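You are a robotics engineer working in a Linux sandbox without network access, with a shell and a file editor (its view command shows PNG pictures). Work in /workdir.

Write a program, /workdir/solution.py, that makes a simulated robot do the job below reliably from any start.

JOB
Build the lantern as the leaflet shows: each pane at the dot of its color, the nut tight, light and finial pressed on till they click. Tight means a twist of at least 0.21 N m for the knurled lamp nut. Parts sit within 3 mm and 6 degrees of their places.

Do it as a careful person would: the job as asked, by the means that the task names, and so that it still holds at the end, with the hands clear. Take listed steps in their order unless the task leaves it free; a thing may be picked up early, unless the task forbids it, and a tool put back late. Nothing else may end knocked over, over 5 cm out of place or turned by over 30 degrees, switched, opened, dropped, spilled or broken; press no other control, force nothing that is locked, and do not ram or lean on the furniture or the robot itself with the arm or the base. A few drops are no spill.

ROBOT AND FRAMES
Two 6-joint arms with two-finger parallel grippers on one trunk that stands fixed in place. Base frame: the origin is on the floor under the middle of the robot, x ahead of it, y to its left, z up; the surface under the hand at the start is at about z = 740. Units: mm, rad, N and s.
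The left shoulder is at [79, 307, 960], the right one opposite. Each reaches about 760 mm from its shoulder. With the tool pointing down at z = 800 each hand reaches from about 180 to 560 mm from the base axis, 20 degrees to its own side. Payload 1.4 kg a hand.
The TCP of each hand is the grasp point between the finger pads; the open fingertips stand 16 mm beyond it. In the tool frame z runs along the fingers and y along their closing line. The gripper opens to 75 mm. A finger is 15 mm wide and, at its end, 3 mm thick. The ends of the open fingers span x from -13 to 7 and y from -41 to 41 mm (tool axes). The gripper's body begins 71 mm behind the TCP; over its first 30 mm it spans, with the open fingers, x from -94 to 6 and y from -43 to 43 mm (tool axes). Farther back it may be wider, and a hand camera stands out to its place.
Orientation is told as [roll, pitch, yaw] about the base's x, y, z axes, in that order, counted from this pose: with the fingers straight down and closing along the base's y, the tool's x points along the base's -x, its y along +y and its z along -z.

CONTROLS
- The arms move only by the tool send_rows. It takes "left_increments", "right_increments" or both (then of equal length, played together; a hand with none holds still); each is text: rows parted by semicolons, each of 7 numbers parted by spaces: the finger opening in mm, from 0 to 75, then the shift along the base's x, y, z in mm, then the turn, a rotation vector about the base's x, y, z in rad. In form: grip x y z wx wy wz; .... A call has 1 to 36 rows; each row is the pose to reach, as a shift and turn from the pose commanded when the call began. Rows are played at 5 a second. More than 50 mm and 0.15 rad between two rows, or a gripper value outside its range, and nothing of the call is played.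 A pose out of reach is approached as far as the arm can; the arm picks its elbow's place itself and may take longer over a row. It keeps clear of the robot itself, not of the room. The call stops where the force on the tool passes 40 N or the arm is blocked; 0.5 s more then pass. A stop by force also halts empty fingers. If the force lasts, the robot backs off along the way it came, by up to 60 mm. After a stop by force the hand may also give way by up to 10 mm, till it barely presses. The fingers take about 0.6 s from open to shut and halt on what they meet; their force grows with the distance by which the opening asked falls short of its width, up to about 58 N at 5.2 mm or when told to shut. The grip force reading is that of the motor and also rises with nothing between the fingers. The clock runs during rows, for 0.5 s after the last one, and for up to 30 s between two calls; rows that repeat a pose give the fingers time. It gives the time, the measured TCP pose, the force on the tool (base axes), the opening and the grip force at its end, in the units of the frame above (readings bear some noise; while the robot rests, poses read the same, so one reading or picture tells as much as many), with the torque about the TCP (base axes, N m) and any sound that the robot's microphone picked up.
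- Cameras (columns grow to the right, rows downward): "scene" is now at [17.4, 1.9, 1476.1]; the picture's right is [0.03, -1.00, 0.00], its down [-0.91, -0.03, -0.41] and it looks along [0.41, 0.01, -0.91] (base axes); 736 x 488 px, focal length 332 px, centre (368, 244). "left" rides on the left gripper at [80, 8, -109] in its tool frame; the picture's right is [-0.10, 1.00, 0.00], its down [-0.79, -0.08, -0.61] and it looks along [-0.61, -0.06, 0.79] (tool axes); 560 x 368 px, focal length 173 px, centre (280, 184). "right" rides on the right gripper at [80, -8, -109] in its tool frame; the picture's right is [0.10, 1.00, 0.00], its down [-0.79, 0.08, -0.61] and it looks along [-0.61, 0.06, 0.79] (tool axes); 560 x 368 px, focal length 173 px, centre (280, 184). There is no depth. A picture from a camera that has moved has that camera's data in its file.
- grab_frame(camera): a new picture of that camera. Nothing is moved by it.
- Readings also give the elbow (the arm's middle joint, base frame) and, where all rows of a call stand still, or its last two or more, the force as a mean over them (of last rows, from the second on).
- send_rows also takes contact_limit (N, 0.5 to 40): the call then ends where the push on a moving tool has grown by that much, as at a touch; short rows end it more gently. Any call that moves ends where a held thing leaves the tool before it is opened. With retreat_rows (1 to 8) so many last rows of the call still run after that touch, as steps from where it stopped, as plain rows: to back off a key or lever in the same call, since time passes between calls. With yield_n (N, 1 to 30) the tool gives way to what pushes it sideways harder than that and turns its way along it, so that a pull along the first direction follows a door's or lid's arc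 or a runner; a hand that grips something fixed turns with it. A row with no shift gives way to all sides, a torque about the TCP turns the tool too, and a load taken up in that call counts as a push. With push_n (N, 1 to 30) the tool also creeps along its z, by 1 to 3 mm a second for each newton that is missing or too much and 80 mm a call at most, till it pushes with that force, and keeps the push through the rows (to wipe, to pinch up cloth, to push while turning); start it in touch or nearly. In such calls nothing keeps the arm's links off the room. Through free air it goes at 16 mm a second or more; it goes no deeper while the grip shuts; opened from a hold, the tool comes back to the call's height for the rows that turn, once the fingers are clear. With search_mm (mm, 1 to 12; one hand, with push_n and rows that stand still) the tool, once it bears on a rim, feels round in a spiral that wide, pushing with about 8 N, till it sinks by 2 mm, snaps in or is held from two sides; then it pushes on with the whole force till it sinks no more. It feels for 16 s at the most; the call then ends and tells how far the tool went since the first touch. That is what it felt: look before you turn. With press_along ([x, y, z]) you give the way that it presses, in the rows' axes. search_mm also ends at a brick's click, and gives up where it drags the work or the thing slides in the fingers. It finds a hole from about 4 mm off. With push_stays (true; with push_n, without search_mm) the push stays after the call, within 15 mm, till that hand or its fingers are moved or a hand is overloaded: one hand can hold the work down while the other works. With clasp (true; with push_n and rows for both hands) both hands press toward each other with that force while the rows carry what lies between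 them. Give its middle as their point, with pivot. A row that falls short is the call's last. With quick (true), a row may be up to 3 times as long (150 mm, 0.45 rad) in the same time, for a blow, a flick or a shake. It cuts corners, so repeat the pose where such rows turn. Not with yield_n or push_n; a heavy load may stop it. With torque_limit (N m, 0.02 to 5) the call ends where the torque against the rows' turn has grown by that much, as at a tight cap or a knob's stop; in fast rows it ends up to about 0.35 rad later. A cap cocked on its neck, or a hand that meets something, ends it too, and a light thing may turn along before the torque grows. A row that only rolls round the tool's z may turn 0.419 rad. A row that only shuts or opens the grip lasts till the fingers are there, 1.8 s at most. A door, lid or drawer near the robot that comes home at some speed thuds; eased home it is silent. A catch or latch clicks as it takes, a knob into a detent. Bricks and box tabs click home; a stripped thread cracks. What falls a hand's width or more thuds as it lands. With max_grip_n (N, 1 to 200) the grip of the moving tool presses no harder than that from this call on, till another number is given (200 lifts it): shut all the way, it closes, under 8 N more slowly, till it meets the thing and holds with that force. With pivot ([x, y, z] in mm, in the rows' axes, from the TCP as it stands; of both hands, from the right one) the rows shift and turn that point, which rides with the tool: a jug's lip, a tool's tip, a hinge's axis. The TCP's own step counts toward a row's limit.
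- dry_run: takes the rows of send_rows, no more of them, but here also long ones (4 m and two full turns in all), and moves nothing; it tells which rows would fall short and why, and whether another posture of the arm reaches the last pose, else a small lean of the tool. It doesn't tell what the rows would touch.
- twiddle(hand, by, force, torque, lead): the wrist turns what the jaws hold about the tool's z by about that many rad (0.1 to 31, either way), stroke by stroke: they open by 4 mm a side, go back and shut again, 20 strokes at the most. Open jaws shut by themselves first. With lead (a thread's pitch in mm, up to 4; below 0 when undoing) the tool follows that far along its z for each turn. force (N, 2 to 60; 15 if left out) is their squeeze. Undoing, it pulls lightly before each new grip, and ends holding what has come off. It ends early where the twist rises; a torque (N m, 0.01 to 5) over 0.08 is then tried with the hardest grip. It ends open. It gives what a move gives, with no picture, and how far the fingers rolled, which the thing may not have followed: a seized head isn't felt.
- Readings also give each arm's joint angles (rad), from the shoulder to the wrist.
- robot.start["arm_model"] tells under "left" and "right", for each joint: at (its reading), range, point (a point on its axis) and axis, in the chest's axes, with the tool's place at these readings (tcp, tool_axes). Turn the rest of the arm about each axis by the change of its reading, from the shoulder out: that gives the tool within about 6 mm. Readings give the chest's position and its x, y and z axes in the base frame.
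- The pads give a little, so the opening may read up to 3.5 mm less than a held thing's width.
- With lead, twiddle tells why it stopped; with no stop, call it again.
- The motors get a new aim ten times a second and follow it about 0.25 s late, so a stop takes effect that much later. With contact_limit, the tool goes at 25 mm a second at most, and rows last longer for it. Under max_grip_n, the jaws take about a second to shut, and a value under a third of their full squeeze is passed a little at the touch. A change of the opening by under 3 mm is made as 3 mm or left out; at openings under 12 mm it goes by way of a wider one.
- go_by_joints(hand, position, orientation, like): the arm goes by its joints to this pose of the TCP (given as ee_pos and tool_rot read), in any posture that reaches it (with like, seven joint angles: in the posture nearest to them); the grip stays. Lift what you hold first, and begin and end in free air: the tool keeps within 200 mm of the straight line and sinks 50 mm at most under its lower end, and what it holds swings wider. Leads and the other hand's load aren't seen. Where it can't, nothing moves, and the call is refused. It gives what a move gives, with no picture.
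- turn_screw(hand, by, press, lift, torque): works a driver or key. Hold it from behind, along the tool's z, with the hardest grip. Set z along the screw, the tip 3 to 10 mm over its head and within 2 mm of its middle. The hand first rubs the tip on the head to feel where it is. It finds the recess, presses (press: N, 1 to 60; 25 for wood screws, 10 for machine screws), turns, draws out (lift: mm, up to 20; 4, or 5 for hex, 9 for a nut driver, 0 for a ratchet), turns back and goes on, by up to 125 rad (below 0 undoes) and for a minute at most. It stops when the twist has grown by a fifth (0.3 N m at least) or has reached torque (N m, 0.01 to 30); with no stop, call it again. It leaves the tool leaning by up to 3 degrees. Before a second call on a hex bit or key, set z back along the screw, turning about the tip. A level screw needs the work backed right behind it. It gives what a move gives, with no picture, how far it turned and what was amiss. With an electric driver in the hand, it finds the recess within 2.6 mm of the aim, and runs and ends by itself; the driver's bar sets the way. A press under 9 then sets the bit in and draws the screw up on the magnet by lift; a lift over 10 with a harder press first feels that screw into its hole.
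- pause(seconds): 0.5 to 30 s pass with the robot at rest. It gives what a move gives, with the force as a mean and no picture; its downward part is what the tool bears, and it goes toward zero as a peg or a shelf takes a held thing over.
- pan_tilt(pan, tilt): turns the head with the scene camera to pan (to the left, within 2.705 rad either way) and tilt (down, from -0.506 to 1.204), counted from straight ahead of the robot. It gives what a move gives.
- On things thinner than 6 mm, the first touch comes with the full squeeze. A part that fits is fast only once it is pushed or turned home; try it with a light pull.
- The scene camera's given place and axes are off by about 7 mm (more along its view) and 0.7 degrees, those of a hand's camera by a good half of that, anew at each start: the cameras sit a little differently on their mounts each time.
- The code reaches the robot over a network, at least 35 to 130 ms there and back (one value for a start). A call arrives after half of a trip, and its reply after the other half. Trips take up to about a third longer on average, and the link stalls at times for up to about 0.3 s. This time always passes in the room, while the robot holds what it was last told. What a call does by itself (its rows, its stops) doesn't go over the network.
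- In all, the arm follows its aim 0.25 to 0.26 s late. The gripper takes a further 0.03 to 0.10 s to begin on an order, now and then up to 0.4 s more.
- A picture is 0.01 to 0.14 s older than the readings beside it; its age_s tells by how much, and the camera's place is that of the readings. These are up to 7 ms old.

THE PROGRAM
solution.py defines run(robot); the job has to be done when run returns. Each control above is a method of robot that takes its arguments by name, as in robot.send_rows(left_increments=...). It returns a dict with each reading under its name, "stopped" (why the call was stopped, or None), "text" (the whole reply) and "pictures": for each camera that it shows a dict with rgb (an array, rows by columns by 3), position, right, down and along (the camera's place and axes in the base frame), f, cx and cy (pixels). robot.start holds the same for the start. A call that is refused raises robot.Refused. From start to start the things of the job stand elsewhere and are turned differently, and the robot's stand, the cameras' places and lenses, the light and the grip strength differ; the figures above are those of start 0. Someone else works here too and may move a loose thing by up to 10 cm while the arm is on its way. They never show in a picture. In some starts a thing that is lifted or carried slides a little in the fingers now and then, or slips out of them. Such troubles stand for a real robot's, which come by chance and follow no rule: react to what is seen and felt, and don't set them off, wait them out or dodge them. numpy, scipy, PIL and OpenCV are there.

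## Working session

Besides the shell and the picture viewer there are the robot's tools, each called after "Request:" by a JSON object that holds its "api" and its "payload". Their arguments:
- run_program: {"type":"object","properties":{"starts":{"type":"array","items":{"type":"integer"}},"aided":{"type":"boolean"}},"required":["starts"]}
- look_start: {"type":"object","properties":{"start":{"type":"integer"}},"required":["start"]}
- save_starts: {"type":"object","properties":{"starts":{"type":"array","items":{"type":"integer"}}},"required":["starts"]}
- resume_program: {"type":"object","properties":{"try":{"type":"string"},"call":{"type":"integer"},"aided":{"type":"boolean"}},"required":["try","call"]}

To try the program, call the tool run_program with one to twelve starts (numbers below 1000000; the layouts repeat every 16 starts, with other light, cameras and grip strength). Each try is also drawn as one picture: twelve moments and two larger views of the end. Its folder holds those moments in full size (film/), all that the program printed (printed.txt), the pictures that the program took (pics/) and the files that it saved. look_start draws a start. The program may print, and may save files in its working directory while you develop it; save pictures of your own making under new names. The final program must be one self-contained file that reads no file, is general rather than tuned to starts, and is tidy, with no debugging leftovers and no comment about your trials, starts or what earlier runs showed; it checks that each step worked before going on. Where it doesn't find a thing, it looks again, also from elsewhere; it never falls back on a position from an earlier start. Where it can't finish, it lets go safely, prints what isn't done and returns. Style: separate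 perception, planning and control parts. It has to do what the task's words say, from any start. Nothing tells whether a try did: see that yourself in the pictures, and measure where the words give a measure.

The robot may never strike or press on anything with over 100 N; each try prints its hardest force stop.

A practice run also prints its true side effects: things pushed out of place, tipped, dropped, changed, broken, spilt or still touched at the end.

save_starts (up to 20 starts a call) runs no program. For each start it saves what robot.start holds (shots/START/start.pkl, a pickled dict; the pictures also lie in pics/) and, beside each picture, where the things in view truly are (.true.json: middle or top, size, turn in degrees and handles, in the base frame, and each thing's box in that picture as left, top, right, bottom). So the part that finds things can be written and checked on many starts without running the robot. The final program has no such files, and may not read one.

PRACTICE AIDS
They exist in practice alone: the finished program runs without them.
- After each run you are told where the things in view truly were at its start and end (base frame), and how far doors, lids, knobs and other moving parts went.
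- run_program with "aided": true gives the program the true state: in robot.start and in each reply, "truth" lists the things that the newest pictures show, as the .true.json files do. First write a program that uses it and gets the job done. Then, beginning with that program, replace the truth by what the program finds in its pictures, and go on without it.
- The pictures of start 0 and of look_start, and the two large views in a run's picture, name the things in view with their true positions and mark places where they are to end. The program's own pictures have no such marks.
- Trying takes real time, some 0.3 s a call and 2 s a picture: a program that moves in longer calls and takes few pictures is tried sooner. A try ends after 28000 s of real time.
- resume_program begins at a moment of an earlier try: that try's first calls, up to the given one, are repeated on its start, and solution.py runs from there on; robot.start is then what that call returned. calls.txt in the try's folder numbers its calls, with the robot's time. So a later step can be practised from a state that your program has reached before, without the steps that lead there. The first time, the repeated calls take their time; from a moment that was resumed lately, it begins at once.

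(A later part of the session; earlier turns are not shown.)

```bash
cd /workdir; cat dev/p5b_find.py dev/p7_control.py
```

```text
# =============================================================================
# Perception, part 3: finding things anywhere on the table.
# =============================================================================

def table_grid(spacing, low=(150, -620), high=(760, 505)):
    return np.array([(x, y, TABLE) for x in np.arange(low[0], high[0], spacing)
                     for y in np.arange(low[1], high[1], spacing)])


def ramp(values, low, high):
    return np.clip((values - low) / (high - low), 0, 1)


class Colours:
    """A view's pixels by colour, told from the colour of the bare table."""

    def __init__(self, view):
        logs = np.log(cv2.GaussianBlur(view.rgb.astype(np.float32), (0, 0), 0.7) + 8)
        tints = np.dstack([logs[..., 0] - logs[..., 1], logs[..., 2] - logs[..., 1], logs[..., 1]])
        local = apply(inverse(view.pose), table_grid(12, (220, -400), (600, 400)))
        local = local[~view.blocked(local)]
        if len(local) > 20:
            samples = view.sample(tints, view.pixels(local))
            samples = samples[samples[:, 0] <= np.percentile(samples[:, 0], 50)]
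            tints -= np.median(samples, axis=0)
        self.tints = tints[..., :2]
        red, blue, bright = np.moveaxis(tints, -1, 0)
        vivid = np.hypot(red, blue)
        grey = ramp(red + 0.5 * blue, 0.04, 0.11) * ramp(-vivid, -0.3, -0.22)
        self.maps = {"warm": ramp(red - 0.6 * blue, 0.2, 0.38) * ramp(-red, -0.9, -0.7),
                     "teal": ramp(-red, 0.25, 0.55) * ramp(blue, -0.15, 0.0),
                     "pale": grey,
                     "vivid": ramp(vivid, 0.16, 0.3)}
        self.bare = (vivid < 0.07) & (bright > -1.0)
        self.table = self._table_top()

    def _table_top(self):
        _, labels, sizes, _ = cv2.connectedComponentsWithStats(
            cv2.erode(self.bare.astype(np.uint8), np.ones((7, 7), np.uint8)))
        wide = np.flatnonzero(sizes[1:, cv2.CC_STAT_AREA] > 600) + 1
        mask = np.zeros(labels.shape, np.uint8)
        if len(wide):
            cv2.fillConvexPoly(mask, cv2.convexHull(cv2.findNonZero(np.isin(labels, wide).astype(np.uint8))), 1)
        return cv2.dilate(mask, np.ones((7, 7), np.uint8)).astype(np.float32)


def silhouette(view, things, blockers=()):
    """A mask of the pixels that these things cover."""
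    mask = np.zeros(view.rgb.shape[:2], np.uint8)
    back = inverse(view.pose)
    for shape, in_camera in [(thing.shape, back @ thing.pose) for thing in things] + [b[:2] for b in blockers]:
        for hull in shape.hulls:
            local = apply(in_camera, hull)
            ahead, behind = local[local[:, 2] > 10], local[local[:, 2] <= 10][:, None]
            if len(ahead):
                cuts = ahead + (behind - ahead) * (ahead[:, 2:] - 10) / (ahead - behind)[..., 2:]
                corners = (8 * view.pixels(np.vstack([ahead, *cuts]))).astype(np.int32)
                cv2.fillConvexPoly(mask, cv2.convexHull(corners), 1, shift=3)
    return mask


def grown(mask, pixels):
    return cv2.dilate(mask, cv2.getStructuringElement(cv2.MORPH_ELLIPSE, (2 * pixels + 1,) * 2))


def explained(view, things):
    """The pixels that are off the table, or show one of these things or the robot's hands."""
    return (grown(silhouette(view, things, view.blockers), 2) > 0) | (view.colours.table == 0)


def patches(view, kind, things, points):
    """Which points lie by an unexplained patch of this kind's colour."""
    colour = (view.colours.maps[LOOKS[kind][0]] > 0.5) & ~explained(view, things)
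    patch = grown(cv2.erode(colour.astype(np.uint8), np.ones((3, 3), np.uint8)), 7).astype(np.float32)
    return (view.sample(patch, view.project(points)) > 0.5) & ~view.blocked(apply(inverse(view.pose), points))


def overlap(view, group, colour, known):
    """How well (0 to 1) the group's silhouette matches a patch of its colour, where nothing else is known."""
    mask = silhouette(view, group)
    about = grown(mask, int(np.clip(math.sqrt(mask.sum()) / 4, 3, 10))) - mask
    inside, about = (mask > 0) & ~known, (about > 0) & ~known
    return float(colour[inside].sum() / (0.8 * inside.sum() + 0.2 * mask.sum() + colour[about].sum() + 1))


def proposals(view, colour, known, group, rest, period, count):
    """The places and turns on the table at which the group would best cover a patch of its colour."""
    shape = group[0].shape
    inner = np.vstack([apply(inverse(group[0].pose) @ thing.pose, thing.shape.inner[:24 if thing is group[0] else 4])
                       for thing in group])
    probes = np.vstack([inner, shape.middle + (inner - shape.middle) * np.clip(1 + 35 / shape.radius, 1.6, 2.6)])
    spots = table_grid(np.clip(shape.radius / 4, 4, 16))
    spots = spots[view.inside(view.project(spots), 0) & (apply(inverse(view.pose), spots)[:, 2] > 30)]
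    near = grown(colour * ~known, 2 if shape.radius < 40 else 20)
    spots = spots[(view.sample(view.colours.table, view.project(spots)) > 0.5)
                  & (view.sample(near, view.project(spots + UP * apply(rest, shape.middle)[2])) > 0.5)]
    if not len(spots):
        return []
    layers = np.dstack([colour * ~known, ~known]).astype(np.float32)
    layers[[0, -1]] = layers[:, [0, -1]] = 0
    yaws = np.arange(0, max(period, 1), 30 if shape.radius < 30 else 12) * DEG
    merits, chosen = [], []
    for yaw in yaws:
        found = view.sample(layers, view.project(spots[:, None] + apply(upright((0, 0, 0), yaw) @ rest, probes)))
        inside, outside = (part.mean(axis=1) for part in np.split(found, 2, axis=1))
        merits.append(inside[:, 0] / (0.7 * inside[:, 1] + 0.3) - 0.6 * outside[:, 0] / (0.7 * outside[:, 1] + 0.3))
    merits = np.array(merits)
    while len(chosen) < count and merits.max() > 0.25:
        turn, spot = np.unravel_index(merits.argmax(), merits.shape)
        chosen.append(upright(spots[spot], yaws[turn]) @ rest)
        alike = np.abs(wrap(yaws - yaws[turn], max(period, 1) * DEG)) < (20 if shape.radius > 30 else 40) * DEG
        merits[np.ix_(alike, np.linalg.norm(spots - spots[spot], axis=1) < min(1.5 * shape.radius, 35))] = 0
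    return chosen


Find = collections.namedtuple("Find", "score pose")


def search(view, group, things, rests, count=6):
    """Where on the table the view shows the group, best first; things are those already known.

    Of the turns that look alike, the one nearest to the group's former turn is taken.
    """
    radius = group[0].shape.radius
    colour = view.colours.maps[LOOKS[group[0].kind][0]]
    known, finds = explained(view, things), []
    for rest, period in rests:
        rest = upright((0, 0, 0), yaw_of(group[0].pose) - period * DEG / 2) @ rest
        for pose in proposals(view, colour, known, group, rest, period, count):
            copies, about = moved(group, things, pose @ inverse(group[0].pose))
            motion, fit = locate([view], copies, about, np.clip(radius / 4, 6, 24),
                                 (period > 0) * 16 * DEG, (4, 4, 3, 0.01, 0.01, 0.1))
            match = overlap(view, moved(copies, [], motion)[0], colour, known)
            finds.append(Find(fit.quality(prior=8) * match, levelled(motion, pose) @ pose))
    return sorted(finds, key=lambda find: -find.score)


def weigh(finds, thing):
    """The finds, best first, with half the weight of the thing's hints from earlier views added; they become hints in turn."""
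    def alike(a, b):
        apart = length(apply(a.pose, thing.shape.middle) - apply(b.pose, thing.shape.middle))
        return apart < 15 and (b.score < 0 or a.pose[:3, 2] @ b.pose[:3, 2] > 0.5)

    finds = [find for k, find in enumerate(finds) if not any(alike(find, better) for better in finds[:k])]
    weighed = [Find(find.score + 0.5 * sum(hint.score for hint in thing.hints if alike(find, hint)), find.pose)
               for find in finds]
    thing.hints += [find for find in finds if find.score > 0.17]
    return sorted(weighed, key=lambda find: -find.score)


def levelled(motion, pose):
    """The part of a motion of something at pose that keeps it on the table."""
    end = (motion @ pose)[:3, 3]
    return turned_about(frame((*(end - pose[:3, 3])[:2], 0)), end, UP * rotation_vector(motion)[2])


def find_leaflet(view):
    """The pose at which the leaflet's border best has card inside and bare table outside."""
    def border(inset):
        foot = [(0.5 * inset, y, 0.86 * inset) for y in np.linspace(-190, 190, 10)]
        return np.array(foot + [(0.5 * up, side * (210 - inset), 0.86 * up) for side in (-1, 1) for up in (20, 50, 80)])

    spots = table_grid(8, (450, -350), (800, 350))
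    card, bare = view.colours.maps["pale"], view.colours.bare.astype(np.float32)
    best = Find(-1.0, None)
    for yaw in np.arange(-40, 41, 2.5) * DEG:
        inside, outside = (view.project(spots[:, None] + apply(upright((0, 0, 0), yaw), border(k))) for k in (9, -9))
        merits = (view.sample(card, inside) * view.sample(bare, outside)).mean(axis=1)
        if merits.max() > best.score:
            best = Find(merits.max(), upright(spots[merits.argmax()], yaw))
    return best.pose


def shows(view, points, things):
    """Which points the view has a free sight of."""
    return ~view.blocked(apply(inverse(view.pose), points)) & ~hidden_by(things, points, view.pose[:3, 3])


def hue_of(views, points, things):
    """The hue (rad) of the most vivid of these points, over the views that show them."""
    tints = np.vstack([view.sample(view.colours.tints, view.project(points[shows(view, points, things)])) for view in views])
    vivid = np.linalg.norm(tints, axis=1)
    return azimuth(tints[vivid >= np.median(vivid)].mean(axis=0)) if len(tints) else np.nan


def dot_hues(views, base, things):
    patch = at_height(regular_polygon(2.0, 6), 1.0)
    return np.array([hue_of(views, apply(base.pose, patch + heading(k * 60 * DEG) * DOT_RING), things) for k in range(6)])


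def pane_hues(views, panes, things):
    sheet = np.array([(x, 0, z) for x in range(-22, 23, 4) for z in range(58, 93, 4)], float)
    return np.array([hue_of(views, apply(pane.pose, sheet), [thing for thing in things if thing is not pane])
                     for pane in panes])


def match_hues(first, second):
    """For each of the first hues its partner among the second, and by how much the next best pairing is worse."""
    misses = np.nan_to_num(wrap(first[:, None] - second) ** 2)
    orders = np.array(list(itertools.permutations(range(len(second)))))
    costs = misses[np.arange(len(first)), orders].sum(axis=1)
    return orders[costs.argmin()], np.sort(costs)[1] - costs.min()


# =============================================================================
# Control, part 1: the link to the robot, and the arms.
# =============================================================================

class Trouble(Exception):
    """A step did not go as planned."""


class Link:
    """Passes calls to the robot and keeps its latest readings."""

    MOST_ROWS = 36

    def __init__(self, robot):
        self.robot, self.readings = robot, robot.start
        self.clicks = 0

    def call(self, control, **arguments):
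        try:
            self.readings = getattr(self.robot, control)(**arguments)
        except self.robot.Refused as refusal:
            raise Trouble(f"{control} was refused: {refusal}") from refusal
        self.clicks += any(line.startswith("heard") and ("snap" in line or "click" in line)
                           for line in self.readings["text"].splitlines())
        return self.readings

    def picture(self, camera):
        return View(self.robot.grab_frame(camera=camera)["pictures"][camera])

    def play(self, tracks, **options):
        """Play each arm's rows of grip and joint angles, as steps from its present pose; tells whether a limit ended it."""
        count, widest = max(map(len, tracks.values())), 0.149 * (3 if options.get("quick") else 1)
        tracks = {arm: track[np.minimum(np.arange(count), len(track) - 1)] for arm, track in tracks.items()}
        poses = {arm: np.concatenate([[arm.read_pose], arm.model.linkage.chain(track[:, 1:])[0]])
                 for arm, track in tracks.items()}
        done = 0
        while done < count:
            steps = {arm: increments(poses[arm][done:done + self.MOST_ROWS + 1], widest) for arm in tracks}
            taken, texts = min(map(len, steps.values())), {}
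            for arm, track in tracks.items():
                rows = np.c_[track[done:done + taken, 0], steps[arm][:taken]]
                texts[arm.name + "_increments"] = ";".join(" ".join(f"{value:.4f}" for value in row) for row in rows)
                arm.grip = rows[-1, 0]
            reply = self.call("send_rows", **texts, **options)
            done += taken
            for arm in tracks:
                if arm.load and not arm.holds:
                    raise Trouble(f"the {arm.load.kind} has left the {arm.name} hand")
            if reply["stopped"] and options.keys() & {"contact_limit", "torque_limit", "search_mm"}:
                return True
            if reply["stopped"]:
                raise Trouble(f"an arm was held up: {reply['stopped']}")
            if "out of reach" in reply["text"] and "push_n" not in options and any(
                    length((arm.read_pose - poses[arm][done])[:3, 3]) > 15 for arm in tracks):
                raise Trouble("an arm fell short of its aim")
        return False


def increments(poses, widest):
    """Steps from the first pose to the others, for as long as their turns differ by less than widest."""
    steps = [np.zeros(6)]
    for pose in poses[1:]:
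        step = difference(pose, poses[0])
        if length(step[3:] - steps[-1][3:]) > math.pi:
            step[3:] -= 2 * math.pi * unit(step[3:])
        if len(steps) > 1 and length(step[3:] - steps[-1][3:]) > widest:
            break
        steps.append(step)
    return np.array(steps[1:])


class Arm:
    """One arm. Poses are true ones as far as they are known; joint angles are as the motors read them."""

    LEAD = np.array([10, 14, 14, 26, 16, 16]) * 1e-3

    def __init__(self, link, name):
        self.link, self.name, self.side = link, name, SIDES[name]
        self.model = Calibration(self.side, link.readings["chest position"])
        self.grip = min(self.gap, Hand.OPEN)
        self.load, self.in_tool, self.width = None, None, 0.0
        self.drift = np.eye(4)

    def reading(self, key):
        return self.link.readings[f"{self.name}_{key}"]

    @property
    def read_pose(self):
        return frame(self.reading("ee_pos"), Rotation.from_euler("xyz", self.reading("tool_rot")).as_matrix() @ TOOL_DOWN)

    @property
    def angles(self):
        return self.model.linkage.joints(self.read_pose)[0]

    @property
    def pose(self):
        return self.model.tool(self.angles)

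    @property
    def gap(self):
        return float(self.reading("finger_gap"))

    @property
    def holds(self):
        return self.gap > self.width - min(6.0, 0.7 * self.width)

    @property
    def carried(self):
        return (self.load.shape, self.in_tool) if self.load else None

    @property
    def load_pose(self):
        """The held part's pose, put right by the drift that the latest pictures showed."""
        return self.drift @ self.pose @ self.in_tool

    def picture(self):
        view = self.link.picture(self.name)
        view.angles, view.tool = self.angles, self.pose
        view.pose = view.tool @ self.model.mount()
        view.blockers = [(Hand.shape(self.side, round(self.gap)), inverse(self.model.mount()), 1.5)]
        return view

    def track(self, rows, grip=None):
        return np.c_[np.full(len(rows), np.clip(self.grip if grip is None else grip, 0, Hand.OPEN)), rows]

    def send(self, rows, grip=None, **options):
        return self.link.play({self: self.track(rows, grip)}, **options)

    def still(self, count):
        return np.tile(self.angles, (count, 1))

    def paced(self, path, speed):
        """Rows that follow a finely sampled path of joint angles at speed (mm/s), easing in and out."""
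        poses = self.model.linkage.chain(path)[0]
        steps = np.array([difference(b, a) for a, b in zip(poses, poses[1:])])
        turns = np.maximum(np.linalg.norm(steps[:, 3:], axis=1), np.abs(np.diff(path, axis=0)).max(axis=1))
        progress = np.r_[0, np.cumsum(np.maximum(np.linalg.norm(steps[:, :3], axis=1) * 5 / speed, turns / 0.135) + 1e-9)]
        pace = np.ones(math.ceil(progress[-1]))
        if len(pace) > 2:
            pace = np.r_[0.4, pace[1:], 0.6, 0.25]
        marks = np.cumsum(pace) / pace.sum() * progress[-1]
        return np.column_stack([np.interp(marks, progress, joint) for joint in path.T])

    def rows(self, legs, speed, land=False):
        """Rows along the legs. To land is to end from above, each joint always from the same side,
        so that its friction repeats and the next step can make up for it."""
        there = legs[-1][-1]
        way, ending = np.zeros(6), [0.0]
        if land:
            way = self.model.joints(shifted(self.model.tool(there), UP * 8))[0] - there
            way, ending = np.copysign(np.maximum(np.abs(way), self.LEAD), way + 1e-3), [1, 1, 0.6, 0.25, 0, 0, 0]
        legs = legs[:-1] + [legs[-1] + np.linspace(0, 1, len(legs[-1]))[:, None] * way]
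        return np.vstack([self.paced(leg, speed) for leg in legs] + [there + np.outer(ending, way)])

    def line_to(self, target):
        path, margin = self.model.joints(straight_line(self.pose, target))
        if margin[1:].min() < min(0.0, margin[0]):
            raise Trouble(f"the {self.name} arm cannot go straight there")
        return [path]

    def open(self, gap):
        self.load = None
        self.send(self.still(2), gap)

    def rise(self, height, speed=90.0, **options):
        """Go straight up, as far as the arm reaches; tells whether a limit ended it."""
        path, margin = self.model.joints(column(self.pose, height, 5))
        path = np.vstack([path[:1], path[:np.argmin(np.r_[margin, -1] > min(0.02, margin[0] - 0.005))]])
        return self.send(self.rows([path], speed), **options)

    def lower(self, depth):
        """Go straight down by depth, very slowly at first, as far as the arm reaches and nothing is in the way."""
        if depth > 0:
            drops = np.r_[1.5, 3.2, 5.0, 7.0, np.arange(10, depth - 4, 5), depth - 3, depth - 1, depth]
            rows, margin = self.model.joints(np.array([shifted(self.pose, -UP * drop) for drop in np.unique(drops.clip(0, depth))]))
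            if margin[0] < 0:
                raise Trouble(f"the {self.name} arm cannot go straight down")
            self.send(rows[:np.argmin(np.r_[margin, -1] >= 0)], contact_limit=10)

    def come_down(self, target):
        self.send(self.rows(self.line_to(target), 100.0, land=True))

    def ease(self):
        """Take the push off a hand that has come to rest on something."""
        push = self.reading("wrist_force")[2]
        if push > 14:
            note('ease', push)
            self.rise(push / 10)

    def settle(self, target, point, tolerance, tries=6):
        """Come down again and again till a point of the tool is that near its place, seen from above."""
        for attempt in range(tries):
            self.come_down(nudged(self.pose, difference(target, self.pose) * (1.0 if attempt < 2 else 0.6)))
            miss = apply(self.pose, point) - apply(target, point)
            note('   settle', miss)
            if length(miss[:2]) < tolerance * (1 + attempt / tries) and abs(miss[2]) < 1.5:
                break

    def pushing(self, force):
        """Options with which the tool creeps truly downward till it pushes with that force."""
        here, below = self.model.linkage.chain(self.model.joints(np.array([self.pose, shifted(self.pose, -UP)]))[0])[0]
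        return {"push_n": force, "press_along": unit((below - here)[:3, 3]).round(4).tolist()}

    def press(self, forces, clicks):
        """Push down with each force in turn for as long as the tool sinks, till the link has heard more than so many clicks."""
        for force in forces:
            for _ in range(4):
                if self.link.clicks > clicks:
                    return
                before = self.pose[2, 3]
                self.send(self.still(6), **self.pushing(force))
                note('   press', force, self.pose[2, 3] - before, brief(self))
                if before - self.pose[2, 3] < 3:
                    break
```

```bash
cd /workdir; cat dev/p6_plan.py
```

```text
# =============================================================================
# Planning, part 1: what is where, and free paths.
# =============================================================================

SPOTS = table_grid(20, (160, -560), (690, 500))


class World:
    """Everything the arms have to keep clear of."""

    FAR = 40.0
    BETWEEN_ARMS = 32.0
    NOBODY = np.zeros((0, 3)), np.zeros(0)

    def __init__(self, arms):
        self.arms = arms
        self.things = [Thing("stand", np.eye(4))]
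        self.places = []
        self.bare = np.zeros(len(SPOTS), bool)
        self.mishaps = {arm: [] for arm in arms}

    def standing(self, ignore=()):
        """The things that are not in a hand."""
        held = [arm.load for arm in self.arms]
        return [thing for thing in self.things if thing not in held and thing not in ignore]

    def of_kind(self, kind):
        return [thing for thing in self.things if thing.kind == kind]

    def group(self, thing):
        """The fixture that the thing is or stands in, and all that stands in it."""
        fixture = thing.carrier or thing
        return [fixture] + [other for other in self.standing() if other.carrier is fixture]

    def is_free(self, place):
        return not any(thing.place is place for thing in self.things)

    def is_filled(self, place):
        return any(thing.place is place and thing.seated and thing.dot == place.dot for thing in self.things)

    def other(self, arm):
        return next(candidate for candidate in self.arms if candidate is not arm)

    def clearance(self, points, ignore=()):
        return np.min([thing.shape.clearance(apply(inverse(thing.pose), points)) for thing in self.standing(ignore)], axis=0)

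    def room(self, arm, angles, gap, load=None, ignore=(), others=None):
        """The least clearance of the arm at each set of joint angles.

        others are balls (centres, radii) that take the place of the other arm as it stands.
        """
        centres, radii = arm_balls(arm, angles, gap, load)
        gaps = np.minimum(centres[..., 2] - TABLE - radii, self.FAR)
        low, high = (centres - radii[:, None]).min(axis=(0, 1)), (centres + radii[:, None]).max(axis=(0, 1))
        for thing in self.standing(ignore):
            corners = apply(thing.pose, thing.shape.corners)
            if np.any(corners.min(axis=0) > high + self.FAR) or np.any(corners.max(axis=0) < low - self.FAR):
                continue
            local = apply(inverse(thing.pose), centres)
            beyond = np.maximum(thing.shape.bounds[0] - local, local - thing.shape.bounds[1])
            boxed = np.linalg.norm(np.maximum(beyond, 0), axis=-1)
            near = boxed - radii < gaps
            if near.any():
                distance = np.maximum(thing.shape.clearance(local[near]), np.where(boxed > 0, boxed, -1e6)[near])
                gaps[near] = np.minimum(gaps[near], distance - np.broadcast_to(radii, near.shape)[near])
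        room = np.minimum(gaps.min(axis=1), arm.model.linkage.body_clearance(angles) - 1)
        if others is None:
            other = self.other(arm)
            others = arm_balls(other, other.angles, other.gap, other.carried)
        points = others[0].reshape(-1, 3)
        sizes = np.broadcast_to(others[1] + self.BETWEEN_ARMS, others[0].shape[:-1]).ravel()
        near = np.all((points + sizes[:, None] > low - self.FAR) & (points - sizes[:, None] < high + self.FAR), axis=1)
        if near.any():
            room = np.minimum(room, [(cdist(pose, points[near]) - sizes[near] - radii[:, None]).min() for pose in centres])
        return room


def move_all(group, motion):
    for thing in group:
        thing.pose = motion @ thing.pose


def arm_balls(arm, angles, gap, load=None):
    """Centres (poses x balls x 3) and radii of balls that fill the arm; load is (shape, pose in the tool)."""
    tool, joints = arm.model.chain(np.atleast_2d(angles))
    balls = Hand.balls(round(gap))
    if load:
        balls = np.vstack([balls, np.c_[apply(load[1], load[0].balls[:, :3]), load[0].balls[:, 3]]])
    hand = balls[:, :3] @ tool[:, :3, :3].transpose(0, 2, 1) + tool[:, None, :3, 3]
    root, shoulder, elbow, wrist, centre, _ = np.moveaxis(joints, 1, 0)
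    outward = unit(np.cross(centre - wrist, np.cross(UP, shoulder - root)))
    forearm = [elbow + share * (wrist - elbow) for share in (0.0, 0.25, 0.5, 0.75, 1.0)]
    motor = [centre, (wrist + centre) / 2 + 45 * outward, centre + 50 * outward, centre + 78 * outward]
    return np.concatenate([hand, np.stack(forearm + motor, axis=1)], axis=1), np.r_[balls[:, 3], [50] * 5, 45, [40] * 3]


def column(pose, rise, spacing=15.0):
    """The pose and copies of it straight above, up to rise."""
    return np.array([shifted(pose, UP * z) for z in np.linspace(0, rise, math.ceil(rise / spacing) + 1)])


def plan_route(world, arm, goal, gap, others=None, wanted=18.0):
    """Finely sampled legs of joint angles from where the arm is to the tool pose goal, or None.

    Away from its ends the route also keeps above small things that may have been moved unseen.
    """
    rng = np.random.default_rng(0)
    root = arm.model.linkage.root
    near = [via for end in (arm.pose, goal)
            for via in (*column(end, 210, 35)[1:], *(end @ frame(-UP * back) for back in (40, 90)))]
    far = [tool_pose(root + heading(turn) * rng.uniform(180, 480) + UP * rng.uniform(0, 170),
                     turn + rng.uniform(-1, 1), rng.uniform(0, 1.1)) for turn in arm.side * rng.uniform(-1.3, 1.1, 60)]
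    nodes, margin = arm.model.joints(np.array([arm.pose, goal] + near + far))
    if margin[1] < 0:
        return None
    nodes[0], margin[:2] = arm.angles, 1.0
    tolls = np.where(np.arange(len(nodes)) < 2 + len(near), 45.0, 130.0)[margin > 0.08]
    nodes = nodes[margin > 0.08]

    def free(angles):
        centres, radii = arm_balls(arm, angles, gap, arm.carried)
        return np.c_[world.room(arm, angles, gap, arm.carried, others=others), (centres[..., 2] - radii).min(axis=1) - TABLE]

    room = free(nodes)
    if room[1, 0] < 2:
        return None
    keep = (room[:, 0] > np.minimum(wanted, room[:2, 0].min() - 1)) | (np.arange(len(nodes)) < 2)
    nodes, room, tolls = nodes[keep], room[keep], tolls[keep]
    marks = np.c_[arm.model.tool(nodes)[:, :3, 3], 200 * nodes]
    cost, legs = cdist(marks, marks) + tolls + tolls[:, None], {}
    for _ in range(400):
        distance, previous = dijkstra(cost, indices=1, return_predecessors=True)
        if not np.isfinite(distance[0]):
            break
        stops = [0]
        while stops[-1] != 1:
            stops.append(previous[stops[-1]])
        for a, b in zip(stops, stops[1:]):
            if (a, b) not in legs:
                leg = np.linspace(nodes[a], nodes[b], math.ceil(length(marks[a] - marks[b]) / 22) + 5)
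                off = cdist(arm.model.tool(leg)[:, :2, 3], marks[:2, :2])
                needed = (room[:2] - 2 + np.maximum(off - 3, 0)[..., None] * (0.2, 0.5)).min(axis=1)
                if np.any(free(leg) < np.minimum(needed, (wanted, 70))):
                    cost[a, b] = cost[b, a] = np.inf
                    break
                legs[a, b] = leg
        else:
            return [legs[pair] for pair in zip(stops, stops[1:])]
    return None


def plan_routes(world, goals, gaps):
    """Routes for one or both arms, in an order in which they could go one after the other; or None."""
    for order in itertools.permutations(goals):
        routes, others = {}, None
        for arm in order:
            routes[arm] = plan_route(world, arm, goals[arm], gaps[arm], others)
            if routes[arm] is None:
                break
            others = arm_balls(arm, routes[arm][-1][-1], gaps[arm], arm.carried)
        else:
            return routes
    return None


def distances_between(first, second):
    """The clearance between two arms, for each pose of the one and each of the other; both are given as balls."""
    sizes = first[1][:, None] + second[1] + World.BETWEEN_ARMS
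    return np.array([[(cdist(a, b) - sizes).min() for b in second[0]] for a in first[0]])


def least_delay(first, second):
    """By how many rows the second of two arms has to wait; each is given as the balls along its track."""
    gaps = distances_between(first, second)
    needed = min(15.0, gaps[-1].min(), gaps[:, 0].min())
    rows = np.arange(sum(gaps.shape))[:, None]
    for delay in range(len(gaps)):
        if gaps[np.clip(rows + (-2, -1, 0, 1), 0, len(gaps) - 1), np.clip(rows - delay, 0, gaps.shape[1] - 1)].min() >= needed:
            return delay
    return len(gaps)


# =============================================================================
# Planning, part 2: grips, moves and viewpoints.
# =============================================================================

Grip = collections.namedtuple("Grip", "pose width cost")
Move = collections.namedtuple("Move", "cost arm thing grip tool place spin aim")
Strokes = collections.namedtuple("Strokes", "arm grip low high door")
NO_MOVE = Move(np.inf, *[None] * 7)
HOVER, SWING_GAP = 45.0, 58.0


def opening(grip):
    return min(grip.width + 22, Hand.OPEN)


def grip_at(kind, yaw, tilt, shift=(0, 0, 0), skew=0.0):
    """The pose of the tool in the part's axes."""
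    handling = HANDLING[kind]
    return frame(UP * handling.height + shift, (skew, 0, 0)) @ tool_pose((0, 0, 0), yaw, tilt) \
        @ frame((0, 0, handling.beyond - Hand.LEVELS[0]))


@functools.lru_cache
def grips_of(kind, rough=False):
    handling = HANDLING[kind]
    return [Grip(grip_at(kind, way.yaw * DEG, tilt * DEG, way.shift, way.skew * DEG), way.width or handling.width,
                 way.cost + abs(abs(tilt) - 90 if rough else tilt - handling.tilt) / 40)
            for way in (ROUGH_WAYS if rough else WAYS).get(kind, [Way()])
            for tilt in ([*range(-140, -30, 10), *range(40, 150, 10)] if rough else range(-120, 125, 5))]


def posture_cost(angles, margin):
    """Postures near a limit, with a twisted wrist, or far out or across are the less accurate ones."""
    cost = 4 * np.maximum(0, 0.35 - margin) + 0.15 * (angles[..., 4:] ** 2).sum(axis=-1)
    cost += np.maximum(0, angles[..., 1] - 0.6) + np.maximum(0, np.abs(angles[..., 0]) - 0.9)
    return np.where(margin > 0.08, cost, np.inf)


class Reach:
    """The ways for one arm to have a part at one pose, and to go straight up from there, in each of some grips.

    Ways that are like one in which the arm has had a mishap cost more.
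    """

    def __init__(self, world, arm, thing, pose, rise, grips=None):
        self.world, self.arm, self.thing, self.pose, self.rise = world, arm, thing, pose, rise
        self.grips = grips or grips_of(thing.kind)
        turns = HANDLING[thing.kind].turns
        spins = np.array([upright((0, 0, 0), k * 2 * math.pi / turns) for k in range(turns)])
        self.tools = pose @ spins @ np.array([grip.pose for grip in self.grips])[:, None]
        angles, margin = arm.model.joints(np.stack([self.tools, frame(UP * rise) @ self.tools]))
        slant = np.abs(self.tools[..., 2, 1])
        self.costs = posture_cost(angles[0], margin.min(axis=0)) + np.where(slant < 0.2, 20 * slant, np.inf)
        for mishap in world.mishaps[arm]:
            near = np.linalg.norm((self.tools - mishap)[..., :2, 3], axis=-1) < 25
            alike = (self.tools * mishap)[..., :3, :3].sum(axis=(-1, -2)) > 1 + 2 * math.cos(20 * DEG)
            self.costs += 0.8 * (near & alike)
        self.bounds = self.costs.min(axis=1)
        self.known = {}

    def best(self, index):
        """Cost and tool pose of the best way that is free in this grip."""
        if index not in self.known:
            self.known[index] = np.inf, None
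            for turn in np.argsort(self.costs[index]):
                cost, tool = self.costs[index, turn], self.tools[index, turn]
                if cost >= min(self.known[index][0], 12):
                    break
                path = self.arm.model.joints(column(shifted(tool, UP * 4), self.rise - 4))[0]
                room = np.min([self.world.room(self.arm, path, gap, ignore=[self.thing], others=World.NOBODY)
                               for gap in (self.grips[index].width, opening(self.grips[index]))], axis=0)
                cost += 0.1 * max(0, 14 - room[1:].min()) + 0.3 * max(0, 4 - room[0]) + 3 * self.hidden(tool)
                if room[0] > 2.5 and room[1:].min() > 3.5 and cost < self.known[index][0]:
                    self.known[index] = cost, tool
        return self.known[index]

    def hidden(self, tool):
        """The share of the part that things apart from its own fixture would hide from the hand's camera."""
        points, eye = apply(self.pose, self.thing.shape.inner), apply(tool, self.arm.model.mount()[:3, 3])
        others = [thing for thing in self.world.standing([self.thing]) if not thing.place and thing.kind not in RACKS]
        return np.mean([hidden_by(others, points, eye + UP * height) for height in (9, HOVER)])


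def lift_for(thing):
    return max(HOVER, thing.place.entry + 20 if thing.place else 0)


def reaches(world, thing, pose, rise, grips=None):
    return [Reach(world, arm, thing, pose, rise, grips) for arm in world.arms]


def cheapest_move(picks, puts, place, limit=np.inf):
    """The best way, if it costs less than limit, to take a part as in one of the picks and set it down as in the puts."""
    puts = {put.arm: put for put in puts}
    costs = np.array([grip.cost for grip in picks[0].grips])
    bounds = np.array([costs + pick.bounds + puts[pick.arm].bounds for pick in picks])
    best = NO_MOVE._replace(cost=limit)
    for which, index in zip(*np.unravel_index(np.argsort(bounds, axis=None), bounds.shape)):
        if bounds[which, index] >= best.cost:
            break
        pick = picks[which]
        grip, (cost, tool) = pick.grips[index], puts[pick.arm].best(index)
        cost += grip.cost
        if cost + pick.bounds[index] < best.cost and cost + pick.best(index)[0] < best.cost:
            best = Move(cost + pick.best(index)[0], pick.arm, pick.thing, grip, pick.best(index)[1],
                        place, inverse(place.pose) @ tool @ inverse(grip.pose), place)
    return best if best.arm else NO_MOVE


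def table_places(world, thing, near, count=4):
    """Places on bare table for the part, in the ways it can rest there."""
    size = thing.shape.radius
    about = cdist(SPOTS, SPOTS) < size + 35
    free = (about & world.bare).sum(axis=1) >= 0.85 * about.sum(axis=1).max()
    free &= world.clearance(SPOTS + UP * 5, [thing]) > size + 45
    costs, places = np.where(free, np.linalg.norm((SPOTS - near)[:, :2], axis=1), np.inf), []
    rest, period = LOOKS[thing.kind][1][0]
    while len(places) < count * max(1, period // 45) and np.isfinite(costs.min()):
        spot = SPOTS[costs.argmin()]
        costs[np.linalg.norm(SPOTS - spot, axis=1) < 90] = np.inf
        for yaw in np.arange(max(1, period // 45)) * 45 * DEG:
            pose = upright((0, 0, 0), yaw) @ rest
            places.append(Place(thing.kind, shifted(pose, spot - apply(pose, thing.shape.middle) * (1, 1, 0))))
    return places


def plan_move(world, things, places, spare):
    """The next move toward filling the places, the hardest one first.

    Where no arm can both take a part and set it in, it first goes to one of the spare places or onto the table,
    or at worst onto the table and from there to a spare place.
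    """
    picks = {thing: reaches(world, thing, thing.pose, lift_for(thing)) for thing in things}
    options = []
    for place in places:
        fitting = [thing for thing in things if thing.dot == place.dot]
        puts = reaches(world, fitting[0], place.pose, place.entry + 25)
        options.append((cheapest_move([pick for thing in fitting for pick in picks[thing]], puts, place), place, puts, fitting))
    best, place, puts, fitting = max(options, key=lambda option: option[0].cost)
    for thing in fitting:
        table = table_places(world, thing, (thing.middle + place.pose[:3, 3]) / 2) if best.cost > 6 else []
        for stages, rough, worth in ((spare, False, 3.0), (table, False, 6.0), (table, True, 30.0)):
            if best.cost > worth:
                takes = reaches(world, thing, thing.pose, lift_for(thing), grips_of(thing.kind, True)) if rough else picks[thing]
                best = staged_move(world, takes, [stage for stage in stages if stage is not place], puts, place, best)
        for stage in [] if best.arm else spare:
            best = staged_move(world, picks[thing], table, reaches(world, thing, stage.pose, stage.entry + 25), stage, best)
    return best


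def staged_move(world, picks, stages, puts, place, best):
    """The first of two moves that bring a part to its place by way of one of the stages, if they beat the best so far."""
    thing = picks[0].thing
    grips = [grip for index, grip in enumerate(picks[0].grips) if stages and any(
        grip.cost + pick.bounds[index] < best.cost and pick.best(index)[1] is not None for pick in picks)]
    if grips:
        picks = reaches(world, thing, thing.pose, lift_for(thing), grips)
        for stage in stages:
            first = cheapest_move(picks, reaches(world, thing, stage.pose, stage.entry + 25, grips), stage, best.cost - 1.5)
            if first.arm:
                onward = reaches(world, thing, stage.pose, max(HOVER, stage.entry + 20))
                cost = first.cost + 1.5 + cheapest_move(onward, puts, place, best.cost - first.cost - 1.5).cost
                best = first._replace(cost=cost, aim=place) if cost < best.cost else best
    return best


def plan_press(world, thing):
    """The most upright grip in which a hand can press on a part that stands in its place."""
    grips = [grip._replace(cost=4 * math.acos(-grip.pose[2, 2])) for grip in grips_of(thing.kind)]
    ways = reaches(world, thing, thing.pose, HOVER, grips)
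    return cheapest_move(ways, ways, thing.place)


def plan_strokes(world, nut):
    """How the nut can be turned farthest in one go, or None."""
    headings, best = np.arange(-180, 181, 5) * DEG, (0.0, None)
    for arm, tilt in itertools.product(world.arms, range(15, 50, 5)):
        grip = grip_at("nut", 0.0, tilt * DEG, 1.5 * UP)
        tools = np.array([upright(nut.pose[:3, 3], a) @ grip for a in headings])
        angles, margin = arm.model.joints(tools)
        free, above = margin > 0.1, arm.model.joints(frame(UP * HOVER) @ tools)[1]
        if free.any():
            free[free] = world.room(arm, angles[free], SWING_GAP, ignore=[nut], others=World.NOBODY) > 1.5
        ends = np.flatnonzero(np.diff(np.r_[0, free, 0])).reshape(-1, 2)
        for low, high in zip(headings[ends[:, 0]], headings[ends[:, 1] - 1]):
            spare = max(0.0, high - low - 205 * DEG) / 2
            merit = high - low - 2 * spare - abs(tilt - 20) * DEG
            doors = np.where((headings >= low) & (headings <= high), above, -1)
            if merit > best[0] and doors.max() > 0.08:
                best = merit, Strokes(arm, grip, low + spare, high - spare, headings[doors.argmax()])
    return best[1]


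def viewpoints(world, arm, points, ray_cost, distances, downs, others=None):
    """Tool poses from which the hand's camera has the points in view, best first.

    ray_cost rates a direction of the line of sight; downs are the depressions (degrees) to try.
    """
    target, mount = points.mean(axis=0), arm.model.mount()
    line = target - (arm.pose @ mount)[:3, 3]
    rays, tools, costs, ray_of = [unit(line)], [arm.pose], [max(length(line), min(distances)) / 100 - 0.5], [0]
    for turn, down in itertools.product(np.arange(-140, 141, 20) * DEG, np.array(downs) * DEG):
        rays.append(heading(turn) * math.cos(down) - UP * math.sin(down))
        for aside, above in itertools.product((-0.7, -0.35, 0.0, 0.35, 0.7), (0.15, 0.45)):
            tool = tool_pose((0, 0, 0), turn + aside, 53 * DEG - down + above)
            for distance in distances:
                tools.append(shifted(tool, target - rays[-1] * distance - tool[:3, :3] @ mount[:3, 3]))
                costs.append(distance / 100 + 0.3 * abs(aside))
                ray_of.append(len(rays) - 1)
    angles, margin = arm.model.joints(np.array(tools))
    usable = np.flatnonzero((margin > 0.08) & (np.array(costs) < max(distances) / 100 + 0.25))
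    rated = {ray: ray_cost(rays[ray]) for ray in {ray_of[k] for k in usable}}
    costs = np.array(costs) + 4 * np.maximum(0, 0.25 - margin) + 0.2 * np.abs(angles - arm.angles).max(axis=1)
    for k in sorted(usable, key=lambda k: costs[k] + rated[ray_of[k]]):
        if np.isfinite(rated[ray_of[k]]) and in_view(arm, tools[k], points) \
                and world.room(arm, angles[k], arm.gap, arm.carried, others=others)[0] > 20:
            yield tools[k]


def in_view(arm, tool, points):
    """Whether the points are in the hand camera's picture, and clear of its own fingers."""
    local = apply(inverse(tool @ arm.model.mount()), points)
    return np.all(np.abs(local[:, :2]) < local[:, 2:] * (1.3, 0.85)) and not np.any(
        Hand.shape(arm.side, round(arm.gap)).hides(apply(inverse(tool), points), arm.model.mount()[:3, 3], 3.0))


def watch_spots(world, arm, tool, place):
    """Where the other hand's camera best sees what the worker's own cannot: how far off the held part's tip is."""
    entering = shifted(tool, UP * (place.entry + 4))
    held = Thing(arm.load.kind, entering @ arm.in_tool)
    hand = Hand.shape(arm.side, round(arm.gap))
    things = world.standing() + [Thing("hand", entering @ frame((x, 0, 3)), hand) for x in (-4, 4)]
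    tip = apply(held.pose, place.tip)
    depth = unit(tip - (entering @ arm.model.mount())[:3, 3])

    def ray_cost(ray):
        points, tangents = visible_edges([held], things, tip - ray * 170)
        weights = 1 / (1 + (np.linalg.norm(points - tip, axis=1) / 30) ** 2)
        gain = weights @ (unit(np.cross(ray, tangents)) @ depth) ** 2
        return -1.2 * math.log(gain) + abs(ray[2] + 0.45) if gain > 1.5 else np.inf

    swept = arm_balls(arm, arm.model.joints(column(tool, max(place.entry + 25, HOVER), 40))[0], arm.gap + 20, arm.carried)
    points = tip + np.array(list(itertools.product((-12, 12), (-12, 12), (-35, 15))))
    return viewpoints(world, world.other(arm), points, ray_cost, (150, 190, 240, 300), (15, 28, 40, 55), swept)


def look_spots(world, arm, point):
    """Where the hand's camera has a close and free view down on a point."""
    def ray_cost(ray):
        return np.inf if hidden_by(world.standing(), point[None], point - ray * 250)[0] else abs(ray[2] + 0.85)

    points = point + np.array(list(itertools.product((-30, 30), (-30, 30), (0,))))
    return viewpoints(world, arm, points, ray_cost, (200, 260, 330), (40, 55, 70), World.NOBODY)


def calibration_spots(arm, base):
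    """Poses in quite different postures, from which the hand's camera sees the base."""
    centre = base.pose[:3, 3]
    radial = azimuth(centre - arm.model.linkage.root)
    for back, up, aside, tilt in ((60, 236, 0, 25), (40, 226, -50, 25), (40, 226, 50, 25), (0, 226, 0, 45), (130, 216, 0, 5),
                                  (100, 166, -40, 30), (90, 136, -60, 15), (90, 136, 0, 45), (90, 136, 60, 15),
                                  (100, 166, 40, 30)):
        tools = np.array([tool_pose(centre - heading(radial + aside * DEG / 2) * (back + more) + UP * up,
                                    radial + aside * DEG, tilt * DEG) for more in range(0, 140, 20)])
        yield tools[arm.model.joints(tools)[1] > 0.08]


def rest_pose(arm):
    return tool_pose((230, 400 * arm.side, 1030), 20 * DEG * arm.side, 25 * DEG)
```

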